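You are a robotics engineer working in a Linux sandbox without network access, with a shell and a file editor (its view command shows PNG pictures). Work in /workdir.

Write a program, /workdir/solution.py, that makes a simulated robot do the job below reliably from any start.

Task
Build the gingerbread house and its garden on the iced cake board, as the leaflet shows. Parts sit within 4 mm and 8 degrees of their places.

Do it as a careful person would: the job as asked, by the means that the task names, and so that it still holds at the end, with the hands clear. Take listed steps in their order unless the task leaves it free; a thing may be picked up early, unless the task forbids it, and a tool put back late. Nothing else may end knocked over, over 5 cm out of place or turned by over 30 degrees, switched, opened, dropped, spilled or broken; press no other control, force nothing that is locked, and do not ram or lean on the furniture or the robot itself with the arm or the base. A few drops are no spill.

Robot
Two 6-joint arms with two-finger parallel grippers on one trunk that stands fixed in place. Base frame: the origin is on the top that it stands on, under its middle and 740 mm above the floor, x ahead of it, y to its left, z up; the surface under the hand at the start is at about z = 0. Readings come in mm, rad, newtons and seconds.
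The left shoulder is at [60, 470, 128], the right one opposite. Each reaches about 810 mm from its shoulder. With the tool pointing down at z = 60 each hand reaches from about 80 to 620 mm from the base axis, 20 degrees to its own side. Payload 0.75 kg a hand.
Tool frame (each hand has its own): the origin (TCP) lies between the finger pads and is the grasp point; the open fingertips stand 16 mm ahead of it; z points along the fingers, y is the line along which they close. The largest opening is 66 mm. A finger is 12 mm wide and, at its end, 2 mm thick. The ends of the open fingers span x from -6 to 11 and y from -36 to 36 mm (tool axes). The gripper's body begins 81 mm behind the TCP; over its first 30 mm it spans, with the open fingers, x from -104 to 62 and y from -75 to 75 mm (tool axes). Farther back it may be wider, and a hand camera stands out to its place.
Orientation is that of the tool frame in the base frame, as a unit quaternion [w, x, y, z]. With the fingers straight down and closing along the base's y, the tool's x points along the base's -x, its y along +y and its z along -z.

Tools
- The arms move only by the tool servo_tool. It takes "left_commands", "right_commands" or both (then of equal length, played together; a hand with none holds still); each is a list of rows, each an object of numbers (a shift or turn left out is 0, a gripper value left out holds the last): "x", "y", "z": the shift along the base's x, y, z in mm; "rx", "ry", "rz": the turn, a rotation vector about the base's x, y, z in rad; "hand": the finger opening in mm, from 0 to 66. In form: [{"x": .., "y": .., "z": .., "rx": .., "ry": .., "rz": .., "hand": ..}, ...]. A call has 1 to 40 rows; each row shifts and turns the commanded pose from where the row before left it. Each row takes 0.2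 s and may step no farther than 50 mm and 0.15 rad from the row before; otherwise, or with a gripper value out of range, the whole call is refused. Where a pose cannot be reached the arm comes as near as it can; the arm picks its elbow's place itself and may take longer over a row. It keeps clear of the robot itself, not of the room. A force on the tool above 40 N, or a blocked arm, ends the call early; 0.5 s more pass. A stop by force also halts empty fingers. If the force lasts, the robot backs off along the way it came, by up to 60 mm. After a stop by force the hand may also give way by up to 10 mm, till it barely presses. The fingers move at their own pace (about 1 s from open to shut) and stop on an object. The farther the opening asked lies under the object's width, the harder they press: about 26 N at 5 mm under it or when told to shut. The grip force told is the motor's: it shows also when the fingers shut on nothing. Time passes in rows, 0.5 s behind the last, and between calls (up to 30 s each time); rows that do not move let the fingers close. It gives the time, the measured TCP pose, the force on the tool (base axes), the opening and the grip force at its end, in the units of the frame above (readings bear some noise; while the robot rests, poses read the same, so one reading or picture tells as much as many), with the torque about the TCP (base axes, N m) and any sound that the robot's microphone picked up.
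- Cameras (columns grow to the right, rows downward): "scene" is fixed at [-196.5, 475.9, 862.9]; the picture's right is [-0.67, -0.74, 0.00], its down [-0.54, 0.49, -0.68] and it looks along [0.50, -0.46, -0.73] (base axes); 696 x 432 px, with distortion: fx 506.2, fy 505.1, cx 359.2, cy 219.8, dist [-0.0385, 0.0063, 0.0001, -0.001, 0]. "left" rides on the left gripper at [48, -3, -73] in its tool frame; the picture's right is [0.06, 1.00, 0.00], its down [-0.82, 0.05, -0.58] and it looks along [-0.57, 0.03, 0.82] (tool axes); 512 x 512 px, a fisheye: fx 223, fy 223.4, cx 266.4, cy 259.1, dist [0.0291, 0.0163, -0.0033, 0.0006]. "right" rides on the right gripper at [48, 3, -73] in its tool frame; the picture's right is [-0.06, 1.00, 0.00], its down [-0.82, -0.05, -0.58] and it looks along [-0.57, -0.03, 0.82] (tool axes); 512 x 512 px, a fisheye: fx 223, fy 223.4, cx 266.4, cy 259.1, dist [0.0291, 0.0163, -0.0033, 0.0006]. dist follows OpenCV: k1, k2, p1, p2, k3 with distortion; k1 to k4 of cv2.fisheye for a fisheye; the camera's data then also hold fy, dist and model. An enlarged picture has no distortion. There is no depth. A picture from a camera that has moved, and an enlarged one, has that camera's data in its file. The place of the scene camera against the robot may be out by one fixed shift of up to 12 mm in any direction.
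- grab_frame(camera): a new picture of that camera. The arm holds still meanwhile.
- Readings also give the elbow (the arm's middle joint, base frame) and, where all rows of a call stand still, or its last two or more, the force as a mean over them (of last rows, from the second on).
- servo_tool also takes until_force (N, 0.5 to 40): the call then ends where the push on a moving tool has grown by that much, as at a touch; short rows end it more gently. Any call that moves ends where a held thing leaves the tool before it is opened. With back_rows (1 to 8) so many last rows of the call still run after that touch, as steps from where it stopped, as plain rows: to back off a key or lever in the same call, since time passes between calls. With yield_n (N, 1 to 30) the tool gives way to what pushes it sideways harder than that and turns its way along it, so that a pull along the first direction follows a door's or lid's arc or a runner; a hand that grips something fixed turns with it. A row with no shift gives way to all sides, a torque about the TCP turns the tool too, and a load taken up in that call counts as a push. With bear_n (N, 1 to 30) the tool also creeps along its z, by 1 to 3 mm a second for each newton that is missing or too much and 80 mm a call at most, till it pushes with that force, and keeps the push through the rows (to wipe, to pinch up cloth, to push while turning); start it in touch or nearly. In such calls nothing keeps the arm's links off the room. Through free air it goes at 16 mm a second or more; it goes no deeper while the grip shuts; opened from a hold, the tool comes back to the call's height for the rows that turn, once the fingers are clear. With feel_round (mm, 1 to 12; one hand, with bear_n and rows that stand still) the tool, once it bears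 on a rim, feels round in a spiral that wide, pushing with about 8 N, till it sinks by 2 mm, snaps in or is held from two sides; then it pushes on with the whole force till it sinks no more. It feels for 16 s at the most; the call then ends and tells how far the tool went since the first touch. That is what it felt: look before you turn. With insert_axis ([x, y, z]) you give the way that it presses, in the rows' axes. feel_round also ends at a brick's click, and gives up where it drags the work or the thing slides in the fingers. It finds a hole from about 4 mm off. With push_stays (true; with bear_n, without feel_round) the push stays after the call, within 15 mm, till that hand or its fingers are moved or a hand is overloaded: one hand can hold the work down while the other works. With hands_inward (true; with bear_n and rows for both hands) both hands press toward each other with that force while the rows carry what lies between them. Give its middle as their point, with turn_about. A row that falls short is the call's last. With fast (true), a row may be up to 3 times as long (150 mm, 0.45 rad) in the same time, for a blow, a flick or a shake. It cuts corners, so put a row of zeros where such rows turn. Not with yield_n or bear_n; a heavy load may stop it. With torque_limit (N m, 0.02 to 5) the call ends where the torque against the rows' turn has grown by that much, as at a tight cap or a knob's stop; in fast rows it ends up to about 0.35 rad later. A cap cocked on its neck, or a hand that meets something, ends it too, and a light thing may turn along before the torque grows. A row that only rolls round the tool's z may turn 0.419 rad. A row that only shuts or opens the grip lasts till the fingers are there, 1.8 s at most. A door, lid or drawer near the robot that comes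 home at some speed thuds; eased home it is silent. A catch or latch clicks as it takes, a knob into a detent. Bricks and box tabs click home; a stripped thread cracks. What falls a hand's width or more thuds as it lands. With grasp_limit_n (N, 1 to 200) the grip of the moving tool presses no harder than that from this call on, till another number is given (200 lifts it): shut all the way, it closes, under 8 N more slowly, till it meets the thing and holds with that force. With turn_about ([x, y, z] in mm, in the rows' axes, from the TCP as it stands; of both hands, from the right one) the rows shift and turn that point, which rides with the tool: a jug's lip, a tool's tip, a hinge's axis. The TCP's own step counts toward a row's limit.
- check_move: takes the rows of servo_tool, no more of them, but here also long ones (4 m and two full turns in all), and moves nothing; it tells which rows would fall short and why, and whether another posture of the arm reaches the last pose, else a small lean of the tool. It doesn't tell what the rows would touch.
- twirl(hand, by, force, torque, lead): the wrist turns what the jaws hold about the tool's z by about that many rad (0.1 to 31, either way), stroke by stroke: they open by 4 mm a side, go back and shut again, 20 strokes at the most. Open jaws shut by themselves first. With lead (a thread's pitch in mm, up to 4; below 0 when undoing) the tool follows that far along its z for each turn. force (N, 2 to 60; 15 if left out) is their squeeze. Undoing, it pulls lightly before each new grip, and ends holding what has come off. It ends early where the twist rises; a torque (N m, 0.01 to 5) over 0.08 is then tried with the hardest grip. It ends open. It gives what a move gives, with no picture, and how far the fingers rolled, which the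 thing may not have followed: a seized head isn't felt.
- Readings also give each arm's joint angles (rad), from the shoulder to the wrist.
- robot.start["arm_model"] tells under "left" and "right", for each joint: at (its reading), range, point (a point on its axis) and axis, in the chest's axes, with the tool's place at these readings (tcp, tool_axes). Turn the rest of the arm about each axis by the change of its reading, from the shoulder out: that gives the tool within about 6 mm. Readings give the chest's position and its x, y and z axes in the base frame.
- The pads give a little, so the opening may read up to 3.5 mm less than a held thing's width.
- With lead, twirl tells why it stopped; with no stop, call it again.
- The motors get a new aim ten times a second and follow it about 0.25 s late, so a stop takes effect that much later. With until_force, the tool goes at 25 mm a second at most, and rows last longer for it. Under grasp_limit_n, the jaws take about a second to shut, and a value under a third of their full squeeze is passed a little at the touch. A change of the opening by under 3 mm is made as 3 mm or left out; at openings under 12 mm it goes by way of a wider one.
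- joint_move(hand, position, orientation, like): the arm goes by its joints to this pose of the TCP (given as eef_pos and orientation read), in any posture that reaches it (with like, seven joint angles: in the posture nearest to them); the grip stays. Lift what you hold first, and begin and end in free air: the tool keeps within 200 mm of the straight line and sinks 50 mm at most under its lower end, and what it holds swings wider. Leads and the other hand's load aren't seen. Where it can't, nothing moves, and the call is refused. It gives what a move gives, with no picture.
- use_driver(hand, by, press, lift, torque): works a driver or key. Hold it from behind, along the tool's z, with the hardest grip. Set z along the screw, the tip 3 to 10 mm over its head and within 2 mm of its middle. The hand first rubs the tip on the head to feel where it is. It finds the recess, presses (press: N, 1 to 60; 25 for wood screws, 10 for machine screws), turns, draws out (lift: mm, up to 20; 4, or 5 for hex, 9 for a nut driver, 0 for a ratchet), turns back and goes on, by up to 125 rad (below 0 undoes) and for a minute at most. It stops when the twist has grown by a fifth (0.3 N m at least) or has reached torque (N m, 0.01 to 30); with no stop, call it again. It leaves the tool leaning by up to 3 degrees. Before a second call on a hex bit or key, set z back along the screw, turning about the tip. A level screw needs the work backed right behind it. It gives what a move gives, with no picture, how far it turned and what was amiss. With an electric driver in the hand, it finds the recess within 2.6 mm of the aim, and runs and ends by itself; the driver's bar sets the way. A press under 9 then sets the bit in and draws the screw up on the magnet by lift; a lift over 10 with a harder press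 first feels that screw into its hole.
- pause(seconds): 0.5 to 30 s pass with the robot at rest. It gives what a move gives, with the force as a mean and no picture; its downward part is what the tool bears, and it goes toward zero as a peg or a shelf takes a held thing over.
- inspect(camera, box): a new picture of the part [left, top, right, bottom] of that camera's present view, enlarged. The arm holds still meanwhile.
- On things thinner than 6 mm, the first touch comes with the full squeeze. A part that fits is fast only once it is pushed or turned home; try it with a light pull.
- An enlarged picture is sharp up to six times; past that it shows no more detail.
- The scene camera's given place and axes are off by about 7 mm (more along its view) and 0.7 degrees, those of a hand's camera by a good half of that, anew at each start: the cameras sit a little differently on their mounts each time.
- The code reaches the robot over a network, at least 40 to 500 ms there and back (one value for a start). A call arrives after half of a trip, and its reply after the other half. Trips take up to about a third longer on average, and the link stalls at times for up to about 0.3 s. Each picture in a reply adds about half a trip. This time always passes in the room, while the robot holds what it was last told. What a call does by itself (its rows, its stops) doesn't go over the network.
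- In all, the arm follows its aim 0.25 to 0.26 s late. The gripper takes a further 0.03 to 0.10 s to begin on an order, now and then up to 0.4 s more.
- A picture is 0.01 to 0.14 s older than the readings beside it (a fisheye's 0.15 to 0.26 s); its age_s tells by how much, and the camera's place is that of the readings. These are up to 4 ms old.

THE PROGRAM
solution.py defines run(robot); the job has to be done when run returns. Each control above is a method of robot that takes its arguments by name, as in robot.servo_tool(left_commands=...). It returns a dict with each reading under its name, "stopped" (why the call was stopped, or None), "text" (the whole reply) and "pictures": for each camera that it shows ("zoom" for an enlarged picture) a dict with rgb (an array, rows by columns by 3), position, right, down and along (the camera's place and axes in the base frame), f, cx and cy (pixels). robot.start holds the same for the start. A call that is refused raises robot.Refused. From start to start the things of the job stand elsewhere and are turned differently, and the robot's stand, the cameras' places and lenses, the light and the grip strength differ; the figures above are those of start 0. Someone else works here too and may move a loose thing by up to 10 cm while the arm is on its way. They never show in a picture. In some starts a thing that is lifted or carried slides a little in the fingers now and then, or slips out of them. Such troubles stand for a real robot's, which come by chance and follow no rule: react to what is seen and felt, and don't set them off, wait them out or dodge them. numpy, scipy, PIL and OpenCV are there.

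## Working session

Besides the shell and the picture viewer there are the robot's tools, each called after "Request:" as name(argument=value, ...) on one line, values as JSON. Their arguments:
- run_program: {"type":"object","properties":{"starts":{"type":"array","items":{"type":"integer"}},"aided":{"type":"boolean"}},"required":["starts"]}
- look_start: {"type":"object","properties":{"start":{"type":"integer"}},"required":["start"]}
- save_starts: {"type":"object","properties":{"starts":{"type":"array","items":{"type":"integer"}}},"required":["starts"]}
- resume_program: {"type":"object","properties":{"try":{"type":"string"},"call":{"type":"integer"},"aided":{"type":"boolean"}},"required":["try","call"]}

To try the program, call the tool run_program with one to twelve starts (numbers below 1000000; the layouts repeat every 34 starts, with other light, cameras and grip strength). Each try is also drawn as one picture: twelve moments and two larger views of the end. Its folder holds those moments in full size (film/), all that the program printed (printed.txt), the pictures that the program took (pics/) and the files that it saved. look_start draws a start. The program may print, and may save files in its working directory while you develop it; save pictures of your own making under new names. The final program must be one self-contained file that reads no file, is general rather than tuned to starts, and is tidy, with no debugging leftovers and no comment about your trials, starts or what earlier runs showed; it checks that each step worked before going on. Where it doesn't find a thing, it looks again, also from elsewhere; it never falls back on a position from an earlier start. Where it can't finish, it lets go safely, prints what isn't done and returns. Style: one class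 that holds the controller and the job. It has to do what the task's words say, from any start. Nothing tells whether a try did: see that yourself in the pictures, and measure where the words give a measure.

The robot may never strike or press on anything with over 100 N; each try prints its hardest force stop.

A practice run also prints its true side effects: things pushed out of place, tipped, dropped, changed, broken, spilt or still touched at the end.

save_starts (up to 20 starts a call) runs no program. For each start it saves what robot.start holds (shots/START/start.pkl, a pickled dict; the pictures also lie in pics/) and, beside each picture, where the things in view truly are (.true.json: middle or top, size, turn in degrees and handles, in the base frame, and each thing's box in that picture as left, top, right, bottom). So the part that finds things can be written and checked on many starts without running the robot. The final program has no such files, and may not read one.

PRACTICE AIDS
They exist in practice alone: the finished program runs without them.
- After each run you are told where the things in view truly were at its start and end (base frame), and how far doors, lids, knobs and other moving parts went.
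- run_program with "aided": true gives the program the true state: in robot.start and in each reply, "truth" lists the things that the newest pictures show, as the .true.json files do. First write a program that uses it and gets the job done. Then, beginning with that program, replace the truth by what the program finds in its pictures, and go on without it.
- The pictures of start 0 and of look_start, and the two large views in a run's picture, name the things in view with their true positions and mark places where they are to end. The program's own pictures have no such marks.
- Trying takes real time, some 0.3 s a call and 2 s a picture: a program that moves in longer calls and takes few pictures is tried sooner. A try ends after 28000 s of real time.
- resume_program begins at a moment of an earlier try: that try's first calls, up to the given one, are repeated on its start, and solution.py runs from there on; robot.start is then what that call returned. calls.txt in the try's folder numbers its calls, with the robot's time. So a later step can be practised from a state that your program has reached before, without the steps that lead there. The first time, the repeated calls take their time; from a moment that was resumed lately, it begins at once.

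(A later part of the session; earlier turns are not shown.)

```bash
cd /workdir && ls && wc -l src/*.py dev/*.py
```

```text
dev
pics
runs
shots
solution.py
src
start0
tmp
    71 src/arm.py
   179 src/find.py
   231 src/geo.py
   813 src/job.py
   177 src/kit.py
   267 src/plan.py
   195 src/vision.py
   181 src/world.py
    28 dev/bench.py
    26 dev/boardfit.py
    25 dev/boardfit2.py
     9 dev/boardtest.py
    40 dev/cam.py
    22 dev/chim.py
    83 dev/devjob.py
    66 dev/dv.py
     5 dev/ed.py
    43 dev/ekf1.py
    37 dev/exp_fine.py
    30 dev/exp_fric.py
    26 dev/exp_two.py
    38 dev/explib.py
    35 dev/explib2.py
    53 dev/fake.py
    10 dev/findtest.py
    11 dev/fine1.py
    22 dev/fingerfit.py
    17 dev/fits.py
    16 dev/fric1.py
    18 dev/fric2.py
    28 dev/kin0.py
    31 dev/kin1.py
    31 dev/kin2.py
    35 dev/kin3.py
     6 dev/kin4.py
    54 dev/kitfit.py
    32 dev/kitp.py
    34 dev/lag3.py
    17 dev/lags.py
     9 dev/lags2.py
    11 dev/logwrap.py
    10 dev/main1.py
    15 dev/main2.py
    10 dev/masks.py
    11 dev/noway.py
     8 dev/pic.py
    40 dev/plantest.py
    12 dev/plot.py
     8 dev/reads.py
    25 dev/rect.py
    50 dev/replay.py
    15 dev/resurvey.py
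    32 dev/snap.py
    19 dev/st.py
     7 dev/sub.py
    22 dev/surveys.py
     7 dev/sv.py
    14 dev/t.py
     9 dev/truthlog.py
   247 dev/vision_old.py
  3623 total
```

```bash
cd /workdir && cat src/job.py
```

```text
from world import *
from plan import *
from find import *

# ---------------------------------------------------------------- the controller and the job

ROW_KEYS = ('x', 'y', 'z', 'rx', 'ry', 'rz')
DRIFT = spread(0.6, 0.2)
GRIP_FORCE, LIFT, ATTEMPTS = 16.0, 28 * UP, 6
SURVEYS = [[('left', 290, 290), ('right', 290, -290)], [('left', 300, 50), ('right', 260, -50)],
           [('left', 170, 170), ('right', 170, -170)], [('left', 330, 400), ('right', 330, -400)]]
SAG, FRICTION = np.radians([[0, 1.03, 0.45, 0, 0, 0], [0.19, 1.02, 0.52, 0.21, 0.26, 0.2]])
BEARING = ('window gable', 'doorway gable', 'wall', 'roof', 'split-top tree')
PECKS = [(0, 0), (0, 0), (0.7, 0.7), (-0.7, -0.7), (0.7, -0.7), (-0.7, 0.7), (0, 0)]
UNSEEN = placed(solid((OTHER, [block((60, 500), (-500, 500), (0, 122))])), np.eye(4))


def read_pose(reply, hand):
    w, x, y, z = reply[hand + '_orientation']
    return frame(reply[hand + '_eef_pos'], Rotation.from_quat([x, y, z, w]).as_matrix())


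def friction_lag(hand, q, sliding):
    """About how far the joints' readings trail their commands; sliding runs from -1, backwards, to 1, forwards."""
    load = np.radians([0, loads(hand, q)[1] - 7, 0, 0, 0, 0])
    return SAG + 0.14 * load - 0.75 * sliding * (FRICTION + 0.08 * load)


def matching(sort, T, place):
    """A place, taken the way round that is nearest to a part's pose T."""
    return min((place @ twin for twin in sort.twins), key=lambda goal: np.linalg.norm(gap(T, goal)[3:]))


def misfit(sort, T, place):
    """How far a part at T lies from a place, in mm and degrees."""
    goal = matching(sort, T, place)
    return np.linalg.norm(carry(T - goal, sort.body.middle)), np.degrees(np.linalg.norm(gap(T, goal)[3:]))


def sits(part, place):
    """Whether a part on the board is in its place, with something to spare."""
    mm, degrees = misfit(part.sort, part.local, place)
    return mm < 3.3 and degrees < 6.5


def has_slipped(hand):
    return hand.load is not None and hand.width < hand.grasp.width - 4.5


class Builder:
    """Builds the gingerbread house and its garden with both arms, guided by the two hand cameras."""

    def __init__(self, robot):
        self.robot = robot
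        self.kinds = make_kinds()
        self.belief = Record(P=np.zeros((0, 0)), nodes=[], views=[])
        self.hands = {name: self.new_hand(name) for name in SIDE}
        self.board = add_node(self.belief, None, np.eye(4), spread(1, 1), name='board', body=board_body(), found=False,
                              doubted=False)
        names = [step.name for step in LEAFLET]
        self.parts = [add_node(self.belief, None, np.eye(4), spread(1, 1), name=name, sort=self.kinds[name],
                               body=self.kinds[name].body, found=False, goal=None, rise=LIFT, doubts=0) for name in names]
        self.holders, self.hazards, self.shunned = [], [ROOM, UNSEEN], []

    def new_hand(self, name):
        belief, read = self.belief, read_pose(self.robot.start, name)
        mount = inverse(read) @ as_view(self.robot.start['pictures'][name]).read
        doubt = np.radians([2.5] * 6 + [0.1, 0.3, 0.6, 0.6])
        arm = add_node(belief, None, np.zeros(10), doubt, hand=name, q=backward(name, read))
        tool = add_node(belief, arm, np.eye(4), DRIFT)
        return Record(name=name, arm=arm, tool=tool, mount=mount, camera=add_node(belief, tool, mount, spread(3, 0.3)),
                      fingers=[add_node(belief, tool, pose(y=33 * s), body=b) for s, b in zip((1, -1), FINGERS)],
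                      width=66.0, load=None, grasp=None, tint=None, command=None, aim=arm.q,
                      sliding=np.zeros(6), close_in=False, shut=False)

    def other(self, hand):
        return self.hands[OTHER_HAND[hand.name]]

    def holder_of(self, part):
        return next((hand for hand in self.hands.values() if hand.load is part), None)

    # ------------------------------------------------------------ where things are

    def joints(self, name, T):
        """The joint readings at which a hand's tool is truly at the poses T."""
        hand = self.hands[name]
        q = backward(name, T @ inverse(hand.tool.local))
        return q - (error_shares(name, q) @ hand.arm.local if q.ndim == 1 else hand.arm.local[:6])

    def tool_at(self, hand, q):
        """The tool's true pose at the joint readings q."""
        return forward(hand.name, q + error_shares(hand.name, q) @ hand.arm.local) @ hand.tool.local

    def bodies(self, hand, q=None):
        """The gripper, the forearm and the load of a hand, as they are or at other joint readings."""
        frames = links(hand.name, (hand.arm.q if q is None else q) + hand.arm.local[:6])
        T = hand.tool.T if q is None else frames[6]
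        load = [placed(hand.load.body, T @ hand.load.local)] if hand.load else []
        return hand_at(T, hand.width) + [placed(FOREARM_BODY, frames[2])] + load

    def standing(self, but=None):
        """All that stands on the table."""
        held = [hand.load for hand in self.hands.values()]
        return self.holders + [thing for thing in [self.board] + self.parts
                               if thing.found and not any(thing is other for other in held + [but])]

    def set_down(self, thing, T, sigma):
        """Takes a thing to stand at T on the table, whatever was believed of it before."""
        thing.parent, thing.local, thing.found = None, T, True
        loosen(self.belief, thing, sigma, keep=0)
        settle(self.belief)

    def obstacles(self, hand):
        return self.hazards + self.standing() + self.bodies(self.other(hand))

    def in_sight(self, hand):
        """All that a hand's camera may see."""
        other = self.other(hand)
        loads_held = [each.load for each in (hand, other) if each.load]
        return self.standing() + loads_held + hand.fingers + self.bodies(other)[:4]

    # ------------------------------------------------------------ moving

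    def note(self, reply, moved):
        """Follows the hands to their poses as read; what was known of a reading's own error fades with the way gone."""
        for hand in self.hands.values():
            q = backward(hand.name, read_pose(reply, hand.name))
            keep = np.exp(-np.linalg.norm(q - hand.arm.q) / 0.35 - (0.03 if hand is moved else 0.005))
            hand.arm.q, hand.tool.local = q, nudged(np.eye(4), keep * gap(np.eye(4), hand.tool.local))
            loosen(self.belief, hand.tool, DRIFT * np.sqrt(1 - keep ** 2), keep=keep)
            hand.width = reply[hand.name + '_width']
            for finger, side in zip(hand.fingers, (1, -1)):
                finger.local = pose(y=side * hand.width / 2)
        settle(self.belief)

    def take_command(self, hand):
        """Sets the arm's commanded pose, which all rows build on, to a known one that leaves the arm where it is."""
        q = hand.arm.q - friction_lag(hand.name, hand.arm.q, 0)
        T = forward(hand.name, q)
        x, y, z, w = Rotation.from_matrix(T[:3, :3]).as_quat().tolist()
        reply = self.robot.joint_move(hand=hand.name, position=T[:3, 3].tolist(), orientation=[w, x, y, z],
                                      like=np.insert(q, 2, 0).tolist())
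        self.note(reply, hand)
        hand.command, hand.aim, hand.sliding = T, hand.arm.q, np.zeros(6)

    def send(self, hand, rows, **options):
        reply = self.robot.servo_tool(**{hand.name + '_commands': rows}, **options)
        self.note(reply, hand)
        self.say('text', [line for line in reply['text'].split('\n') if line.split(':')[0] not in reply]) #DEV
        if reply['stopped'] or 'out of reach' in reply['text']:
            for each in self.hands.values():
                each.command, each.aim = None, each.arm.q
            loosen(self.belief, self.board, spread(3, 3, 0, 0, 0, 1))
            raise RuntimeError('a move was stopped: %s' % (reply['stopped'] or 'out of reach'))
        if any(has_slipped(each) for each in self.hands.values()):
            raise RuntimeError('a part has slipped out of the fingers')

    def drive(self, hand, postures):
        """Leads the joints' readings through postures, one a row, with commands that make up for most of the friction."""
        if hand.command is None:
            self.take_command(hand)
        rows = []
        for q in postures:
            hand.sliding = np.clip(hand.sliding + (q - hand.aim) / (0.15 * FRICTION), -1, 1)
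            command = forward(hand.name, q - friction_lag(hand.name, q, hand.sliding))
            step = gap(hand.command, command)
            count = int(max(np.linalg.norm(step[:3]) / 48, np.linalg.norm(step[3:]) / 0.145)) + 1
            rows += [dict(zip(ROW_KEYS, (step / count).tolist()))] * count
            hand.command, hand.aim = command, q
        rows.append({'x': 0.0})
        for k in range(0, len(rows), 40):
            self.send(hand, rows[k:k + 40])

    def leg(self, hand, start, end, pace):
        """Postures from start to end, up to pace mm apart, that slow down toward both."""
        length = np.abs((end - start) * JOINT_LEVERS * [1, 1, 1, 1.2, 1.1, 2.4]).max()
        count = int(1.5 * length / pace) + 2
        return [start + (end - start) * (3 - 2 * t) * t * t for t in np.linspace(0, 1, count + 1)[1:]]

    def way_to(self, hand, q, margin=14.0, detours=0):
        return find_way(hand.name, hand.aim, q, lambda at: self.bodies(hand, at), self.obstacles(hand), margin, detours)

    def follow(self, hand, way):
        self.say('way', hand.name, len(way), np.degrees(way[-1]).round()) #DEV
        self.drive(hand, [at for a, b in zip([hand.aim] + way, way) for at in self.leg(hand, a, b, 36)])

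    def travel(self, hand, q):
        """Goes to a posture by a way that keeps clear of everything; a hand that is hemmed in first goes straight up."""
        for _ in range(4):
            way, higher = self.way_to(hand, q) or self.way_to(hand, q, 5.0, 12), raised(hand.tool.T, 35)
            if way:
                return self.follow(hand, way)
            if clearance(self.bodies(hand), self.obstacles(hand), 8) >= 8 or leeway(self.joints(hand.name, higher)) < -4:
                break
            self.slide(hand, higher, 6)
        raise RuntimeError('no free way for the %s hand' % hand.name)

    def slide(self, hand, T, pace):
        """Moves the tool along a straight line."""
        start = self.tool_at(hand, hand.aim)
        step = gap(start, T)
        count = int(max(np.linalg.norm(step[:3]), 150 * np.linalg.norm(step[3:])) / pace) + 1
        self.drive(hand, [self.joints(hand.name, nudged(start, step * (k + 1) / count)) for k in range(count)])

    def steer(self, hand, T, point, way):
        """A short move along way that also makes up for how far a point on the tool lies aside of its place at T."""
        tilt = gap(hand.tool.T, T)[3:]
        tilt *= 0.7 * max(0.0, 1 - 0.005 / max(np.linalg.norm(tilt), 1e-9))
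        miss = carry(T, point) - carry(hand.tool.T, point)
        start = self.tool_at(hand, hand.aim) @ pose(*point)
        step = np.r_[0.8 * miss + 0.2 * way * (miss @ way), tilt]
        self.slide(hand, nudged(start, step) @ pose(*-point), 3)

    def approach(self, hand, T, point, way, tolerance):
        """Comes to T along way in ever shorter steps, till a point on the tool lies within tolerance sideways.

        Gives False where something is in the way."""
        due, lost = None, 0.0
        for _ in range(16):
            miss = carry(T, point) - carry(hand.tool.T, point)
            ahead = miss @ way
            aside = np.linalg.norm(miss - ahead * way)
            lost = 0.0 if due is None else max(0.0, lost + ahead - due)
            self.say('  app %.2f lost %.1f' % (ahead, lost), (miss - ahead * way).round(2), np.degrees(gap(hand.tool.T, T)[3:]).round(2), self.robot.last.get(hand.name + '_ft_force')) #DEV
            if -2 < ahead < 1.5 and aside < tolerance or lost > 6:
                break
            left = 0.45 * ahead - 0.5 if ahead > -0.7 else 7
            due = left + 0.4 * abs(ahead - left)
            self.steer(hand, pose(*-left * way) @ T, point, way)
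        return lost <= 6

    def push(self, hand, T, point, way, stride=3):
        """Goes on along way toward T in short steps, with a point on the tool in line; gives False if it is held up."""
        ahead, lost = carry(T - hand.tool.T, point) @ way, 0.0
        for _ in range(60):
            if lost > stride or ahead < stride / 3:
                break
            self.steer(hand, raised(T, stride - ahead, way), point, way)
            before, ahead = ahead, carry(T - hand.tool.T, point) @ way
            lost = max(0.0, lost + stride / 1.5 - 1.5 * (before - ahead))
            miss = carry(T - hand.tool.T, point) #DEV
            self.say('  down lost %.1f h %.1f' % (lost, ahead), (miss - way * ahead).round(2), np.degrees(gap(hand.tool.T, T)[3:]).round(2), self.robot.last.get(hand.name + '_ft_force')) #DEV
        return ahead < stride / 3

    def relax(self, hand):
        """Takes back whatever the arm presses with, so that it stays where it is by friction alone."""
        hand.aim, hand.sliding = hand.arm.q, np.zeros(6)
        self.drive(hand, [hand.aim])

    def grip(self, hand, width):
        hand.shut = width == 0
        self.send(hand, [{'hand': float(width)}, {'x': 0.0}], grasp_limit_n=GRIP_FORCE)

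    def rest(self, hand):
        if np.abs(hand.aim - REST[hand.name]).max() > 0.05:
            self.travel(hand, REST[hand.name])

    # ------------------------------------------------------------ looking

    def picture(self, hand, points=None):
        """A picture of a hand's camera, enlarged round some points if they fill only a part of it."""
        box = None
        if points is not None:
            local = carry(inverse(hand.camera.T), points)
            pixels = project(as_view(self.robot.start['pictures'][hand.name]), local)
            half = np.clip(np.ptp(pixels, axis=0).max() / 2 + 10, 44, 150)
            middle = np.clip((pixels.min(0) + pixels.max(0)) / 2, half, 512 - half)
            box = np.r_[middle - half, middle + half].round().astype(int).tolist() if half < 150 else None
        if box:
            shot = self.robot.inspect(camera=hand.name, box=box)['pictures']['zoom']
        else:
            shot = self.robot.grab_frame(camera=hand.name)['pictures'][hand.name]
        view = as_view(shot, white_of(shot['rgb']) if hand.tint is None else hand.tint)
        view.camera, view.hand = hand.camera, hand
        self.belief.views = [old for old in self.belief.views if old.hand is not hand] + [view]
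        settle(self.belief)
        return view

    def measure(self, views, *things, least=0.4):
        """Finds things in the views, near where they are believed to be, and takes that in; gives the fit, or 0."""
        pairs = [(view, thing, self.in_sight(view.hand)) for view in views for thing in things]
        step, quality = search(self.belief, pairs)
        before = things[0].T #DEV
        lines = [] #DEV
< truncated lines 285-541 >
... lets go."""
        part, things = hand.load, self.standing() + [ROOM]
        size = np.linalg.norm(carry(part.local, part.body.corners), axis=1).max()
        spots = block(range(120, 440, 20), range(-440, 441, 20), [35])
        room = np.min([distances(thing.body, carry(inverse(thing.T), spots + [0, 0, 100 * (thing is ROOM)]), 120)
                       for thing in things], axis=0)
        self.rest(self.other(hand))
        for spot in spots[np.argsort(-room)]:
            high, low = (pose(*spot[:2], z) @ DOWN for z in (size + 15, 17))
            postures = self.joints(hand.name, np.array([high, low]))
            way = leeway(postures).min() > 5 and self.way_to(hand, postures[0])
            if way:
                self.follow(hand, way)
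                self.push(hand, low, PINCH, -UP)
                self.set_down(part, part.T, spread(5, 5))
                self.let_go(hand)
                part.found = False
                return
        raise RuntimeError('there is no room to put the %s down' % part.name)

    def lift(self, hand):
        """Draws the part in a hand straight out of where it stands."""
        top, way = raised(hand.tool.T, 1, hand.load.rise), unit(hand.load.rise)
        if not self.push(hand, top, PINCH, way, 6):
            self.slide(hand, raised(top, 5, way), 3)
        hand.close_in = False

    def hand_over(self, giver, where, grasp):
        taker, part = self.other(giver), giver.load
        self.rest(taker)
        self.travel(giver, self.joints(giver.name, where @ inverse(part.local)))
        self.check_grip([giver])
        self.reach_for(taker, part, grasp)
        taker.close_in = False
        self.let_go(giver)

    def seat_of(self, part, goal):
        """A part's place on the board, moved along with the parts that it joins, as they truly stand."""
        points, moved = [], []
        for other in self.neighbours(part, goal):
            local = carry(inverse(goal) @ other.goal, other.body.dots)
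            near = other.body.dots[distances(part.body, local, 4) < 4]
            points, moved = points + list(carry(other.goal, near)), moved + list(carry(other.local, near))
        if not points:
            return self.board.T @ goal
        (a, at), (b, to) = ((p - p.mean(0), p.mean(0)) for p in (np.array(points) * [1, 1, 0], np.array(moved) * [1, 1, 0]))
        yaw = np.degrees(np.arctan2(np.cross(a, b)[:, 2].sum(), (a * b).sum()))
        return self.board.T @ pose(*to, yaw) @ pose(*-at) @ goal

    def neighbours(self, part, goal):
        return [other for other in self.parts if other is not part and other.goal is not None
                and clearance([placed(part.body, goal)], [placed(other.body, other.goal)], 3) < 2]

    def look_at_work(self, hands, part, goal):
        """Measures the board, the parts that a part joins and the part itself; tells whether the part is seen."""
        views = self.close_views(hands, part, [self.around(part, self.board.T @ goal)])
        fits = [self.measure([view], self.board) for view in views]
        fits += [self.measure(views, other) for other in self.neighbours(part, goal)]
        if not any(fits):
            loosen(self.belief, self.board, spread(4, 4, 0, 0, 0, 1))
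            if not self.measure([self.picture(hand) for hand in hands], self.board):
                self.board.doubted = True
                raise RuntimeError('the board is not where it was')
            views = None
        return self.spot(hands, part, views)

    def examine(self, part, place):
        """Looks at a part on the board with both hands, from two sides; tells whether it sits in its place."""
        marks, lookers = carry(part.T, part.body.dots[::len(part.body.dots) // 30]), []
        first, second = sorted(self.hands.values(), key=lambda hand: SIDE[hand.name] * part.T[1, 3])
        self.rest(second)
        for hand in (first, second):
            lookers += [hand] * self.watch(hand, marks, *lookers, but=part)
        loosen(self.belief, part, spread(1.5, 3))
        part.found = bool(lookers) and self.look_at_work(lookers, part, matching(part.sort, part.local, place))
        self.say('EXAMINED', part.name, len(lookers), part.found, 'miss %.2f mm %.2f deg' % misfit(part.sort, part.local, place)) #DEV
        return part.found and sits(part, place)

    def fit(self, hand, step, goal, short):
        """Leads the part in the hand into its place, to short mm before it, and lets go."""
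        part, helper, up = hand.load, self.other(hand), self.board.T[:3, :3] @ step.up
        sideways = np.linalg.svd([up])[2][1:]

        def tool_for(height, offset=(0, 0)):
            return raised(self.seat_of(part, goal), 1, height * up + offset @ sideways) @ inverse(part.local)

        def left_to_go():
            return self.around(part) - self.around(part, self.seat_of(part, goal))

        def height():
            return left_to_go().mean(0) @ up

        self.rest(helper)
        self.travel(hand, self.joints(hand.name, tool_for(step.depth + 18)))
        stroke = [body for T in (tool_for(0), backed(tool_for(0), STAND_OFF)) for body in hand_at(T, 30)]
        foot = part.body.dots[np.argsort(carry(goal, part.body.dots)[:, 2])[:len(part.body.dots) // 2:12]]
        marks = carry(raised(self.board.T @ goal, step.depth + 3, up), foot)
        lookers = [hand] + [helper] * (self.watch(helper, marks, hand, stroke))
        loosen(self.belief, self.board, spread(0.5, 0.5, 0, 0, 0, 0.15))
        self.check_grip(lookers)
        self.look_at_work(lookers, part, goal)
        level, part.rise, hand.close_in = step.depth + 2, (step.depth + 8) * up, True
        attempt = -1 #DEV
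        for offset in PECKS:
            attempt += 1 #DEV
            point = part.local[:3, 3]
            self.approach(hand, tool_for(level + 7), point, -up, 1.5)
            self.doubt_grip(hand, spread(0.3, 0.4))
            self.look_at_work(lookers, part, goal)
            if self.approach(hand, tool_for(level, offset), point, -up, 0.45):
                self.push(hand, tool_for(short or -2, offset), point, -up)
            self.doubt_grip(hand, spread(0.7, 0.3, 0.7, 1, 3, 1))
            for other in self.neighbours(part, goal):
                loosen(self.belief, other, spread(0.5, 0.7))
            self.relax(hand)
            self.look_at_work(lookers, part, goal)
            self.say('DOWN', attempt, True, 'height %.1f top %.1f' % (height(), left_to_go()[:, 2].max())) #DEV
            if height() < short + 2.5 and left_to_go()[:, 2].max() < short + 3.5:
                break
            level = min(height(), step.depth) + 2 if left_to_go()[:, 2].max() < height() + 2 else step.depth + 2
            self.slide(hand, raised(hand.tool.T, max(level + 10 - height(), 12), up), 3)
            self.doubt_grip(hand, spread(0.4, 0.2, 0.4, 0.7, 1, 0.4))
        else:
            raise RuntimeError('the %s does not go in' % part.name)
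        reparent(self.belief, part, self.board)
        part.local = nudged(part.local, np.r_[0, 0, goal[2, 3] - part.local[2, 3], 0, 0, 0])
        loosen(self.belief, part, spread(0.7, 0.7, 1 + short / 2, 1.5, 1.5, 1.5))
        for other in self.neighbours(part, goal):
            loosen(self.belief, other, spread(0.5, 0.7))
        self.let_go(hand)
        part.found = self.look_at_work(lookers, part, goal)
        self.say('PLACED', part.name, 'attempt', attempt, part.found, 'miss %.2f mm %.2f deg' % misfit(part.sort, part.local, goal)) #DEV
        if not part.found or not sits(part, goal):
            raise RuntimeError('the %s does not sit in its place' % part.name)
        part.goal = goal

    # ------------------------------------------------------------ the job

    def route_for(self, part, step):
        """The legs by which a part gets to its place on the board; the last tells which way round and how deep."""
        shorts, up = (0, 4, 8) if part.name == 'pointed tree' else (0,), self.board.T[:3, :3] @ step.up
        ends = [(step.place @ twin, short) for twin in part.sort.twins for short in shorts]
        goals = [(raised(self.board.T @ goal, short, up), (step.depth + 10 - short) * up, short / 4) for goal, short in ends]
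        hand = self.holder_of(part)
        held = hand and (hand.name, Record(T=inverse(part.local), width=hand.grasp.width, cost=0.0, fits=True))
        route = plan_route(part.sort, (part.T, part.rise, 0), goals, self.hazards + self.standing(part), self.joints,
                           held, self.shunned)
        if route:
            route[-1].goal, route[-1].short = next(end for end, (T, _, _) in zip(ends, goals) if T is route[-1].end)
        return route

    def in_place(self, part, step):
        """Whether a part that is not in a hand sits in a step's place already."""
        if not part.found or self.holder_of(part) or misfit(part.sort, inverse(self.board.T) @ part.T, step.place)[0] > 9:
            return False
        self.holders = [holder for holder in self.holders if holder.parent is not part]
        reparent(self.belief, part, self.board)
        part.rise = (step.depth + 8) * self.board.T[:3, :3] @ step.up
        if self.examine(part, step.place):
            part.goal = matching(part.sort, part.local, step.place)
        return part.goal is not None

    def put(self, step):
        """Takes a part to its place on the board, by way of the other hand where that is needed."""
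        free = [part for part in self.parts if part.name == step.name and part.goal is None]
        if not any(part.parent for part in free) and not all(part.found for part in free):
            self.take_stock(step.name)
        if any(self.in_place(part, step) for part in free):
            return
        routes = [(self.route_for(part, step), part) for part in [part for part in free if part.parent] or free if part.found]
        routes = [(route, part) for route, part in routes if route]
        if not routes:
            for part in free:
                part.found, part.doubts = False, 2
            raise RuntimeError('no %s is found within reach' % step.name)
        route, part = min(routes, key=lambda each: each[0][0].cost)
        self.say('ROUTE', part.name, [(leg.hand, (leg.grasp.T @ np.r_[PINCH, 1])[:3].round(), leg.grasp.T[:3, 2].round(2)) for leg in route], route[0].cost) #DEV
        self.shunned += [leg.grasp.T for leg in route]
        hand = self.hands[route[0].hand]
        if hand.load is None:
            self.rest(self.other(hand))
            self.reach_for(hand, part, route[0].grasp)
            self.lift(hand)
        for leg, later in zip(route, route[1:]):
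            self.hand_over(self.hands[leg.hand], leg.end, later.grasp)
        self.fit(self.hands[route[-1].hand], step, route[-1].goal, route[-1].short)

    def recover(self):
        """After a mishap: draws the hands out of the work, and finds out what they still hold."""
        for hand in self.hands.values():
            if hand.load and (hand.load.parent is not hand.tool or has_slipped(hand)):
                hand.close_in |= hand.load.parent is not hand.tool
                hand.load.body, hand.load = hand.load.sort.body, None
        for part in self.parts:
            if self.holder_of(part):
                part.found = True
            elif part.parent and not (part.parent is self.board and part.found):
                self.set_down(part, part.T, spread(5, 5))
                part.found = False
        for hand in sorted(self.hands.values(), key=lambda hand: hand.load is not None):
            if hand.close_in and hand.load:
                self.relax(hand)
                self.lift(hand)
            elif hand.close_in:
                self.let_go(hand)
            if hand.load and hand.load.doubts > 1:
                self.put_down(hand)
        if self.board.doubted:
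            self.locate_board()
            self.board.doubted = False

    def attempt(self, what, action, *arguments):
        """Carries out an action, recovering from mishaps a few times; tells whether it was done."""
        self.shunned = []
        for tries in range(ATTEMPTS):
            try:
                if tries:
                    self.recover()
                action(*arguments)
                return True
            except Exception as trouble:
                print('%s: %s' % (what, trouble))
                self.say('TROUBLE', what, trouble) #DEV
                self.trace() #DEV
        return False

    def get_ready(self):
        self.locate_board()
        for hand in self.hands.values():
            self.calibrate(hand)
        self.take_stock()

    def part_at(self, step):
        return next((part for part in self.parts if part.name == step.name and part.goal is not None
                     and misfit(part.sort, part.goal, step.place)[0] < 1), None)

    def look_over(self):
        """Looks at the work from all round; parts that bear no others and no longer sit count as not in place."""
        steps = [step for step in LEAFLET if step.name not in BEARING and self.part_at(step)]
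        parts, seen = [self.part_at(step) for step in steps], np.zeros(len(steps))
        for part in parts:
            loosen(self.belief, part, spread(1.5, 4))
        for x, y in ((150, -190), (-150, -190), (-190, 110), (190, 110)):
            eyes = [carry(self.board.T, (share * x, share * y, 240)) for share in (1, 0.7, 0.4)]
            hand = self.hands['left' if eyes[0][1] > 0 else 'right']
            self.rest(self.other(hand))
            if any(self.point_camera(hand, eye, carry(self.board.T, (x / 4, y / 4, 50)), (8, -4)) for eye in eyes):
                view = self.picture(hand)
                seen += [self.measure([view], thing) for thing in [self.board] + parts][1:]
        for step, part, fit in zip(steps, parts, seen):
            self.say('OVER', part.name, 'fit %.2f' % fit, 'miss %.2f mm %.2f deg' % misfit(part.sort, part.local, step.place)) #DEV
        for step, part, fit in zip(steps, parts, seen):
            if not (fit > 0.9 and sits(part, step.place) or self.examine(part, step.place)):
                part.goal = None

    def clear_hands(self):
        """Puts down what is still held, and takes both hands away from the work."""
        self.recover()
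        for hand in self.hands.values():
            if hand.load:
                self.put_down(hand)
            self.rest(hand)

    def do_steps(self):
        """Carries out, in their order, the steps of the leaflet that are still to do."""
        return all(self.part_at(step) or self.attempt(step.name, self.put, step) for step in LEAFLET)

    def build(self):
        if self.attempt('getting ready', self.get_ready) and self.do_steps() and self.attempt('looking over', self.look_over):
            self.do_steps()
        self.attempt('clearing the hands', self.clear_hands)
        undone = [step.name for step in LEAFLET if not self.part_at(step)]
        print('Not in place: %s.' % ', '.join(undone) if undone else 'The house and its garden are built.')
```

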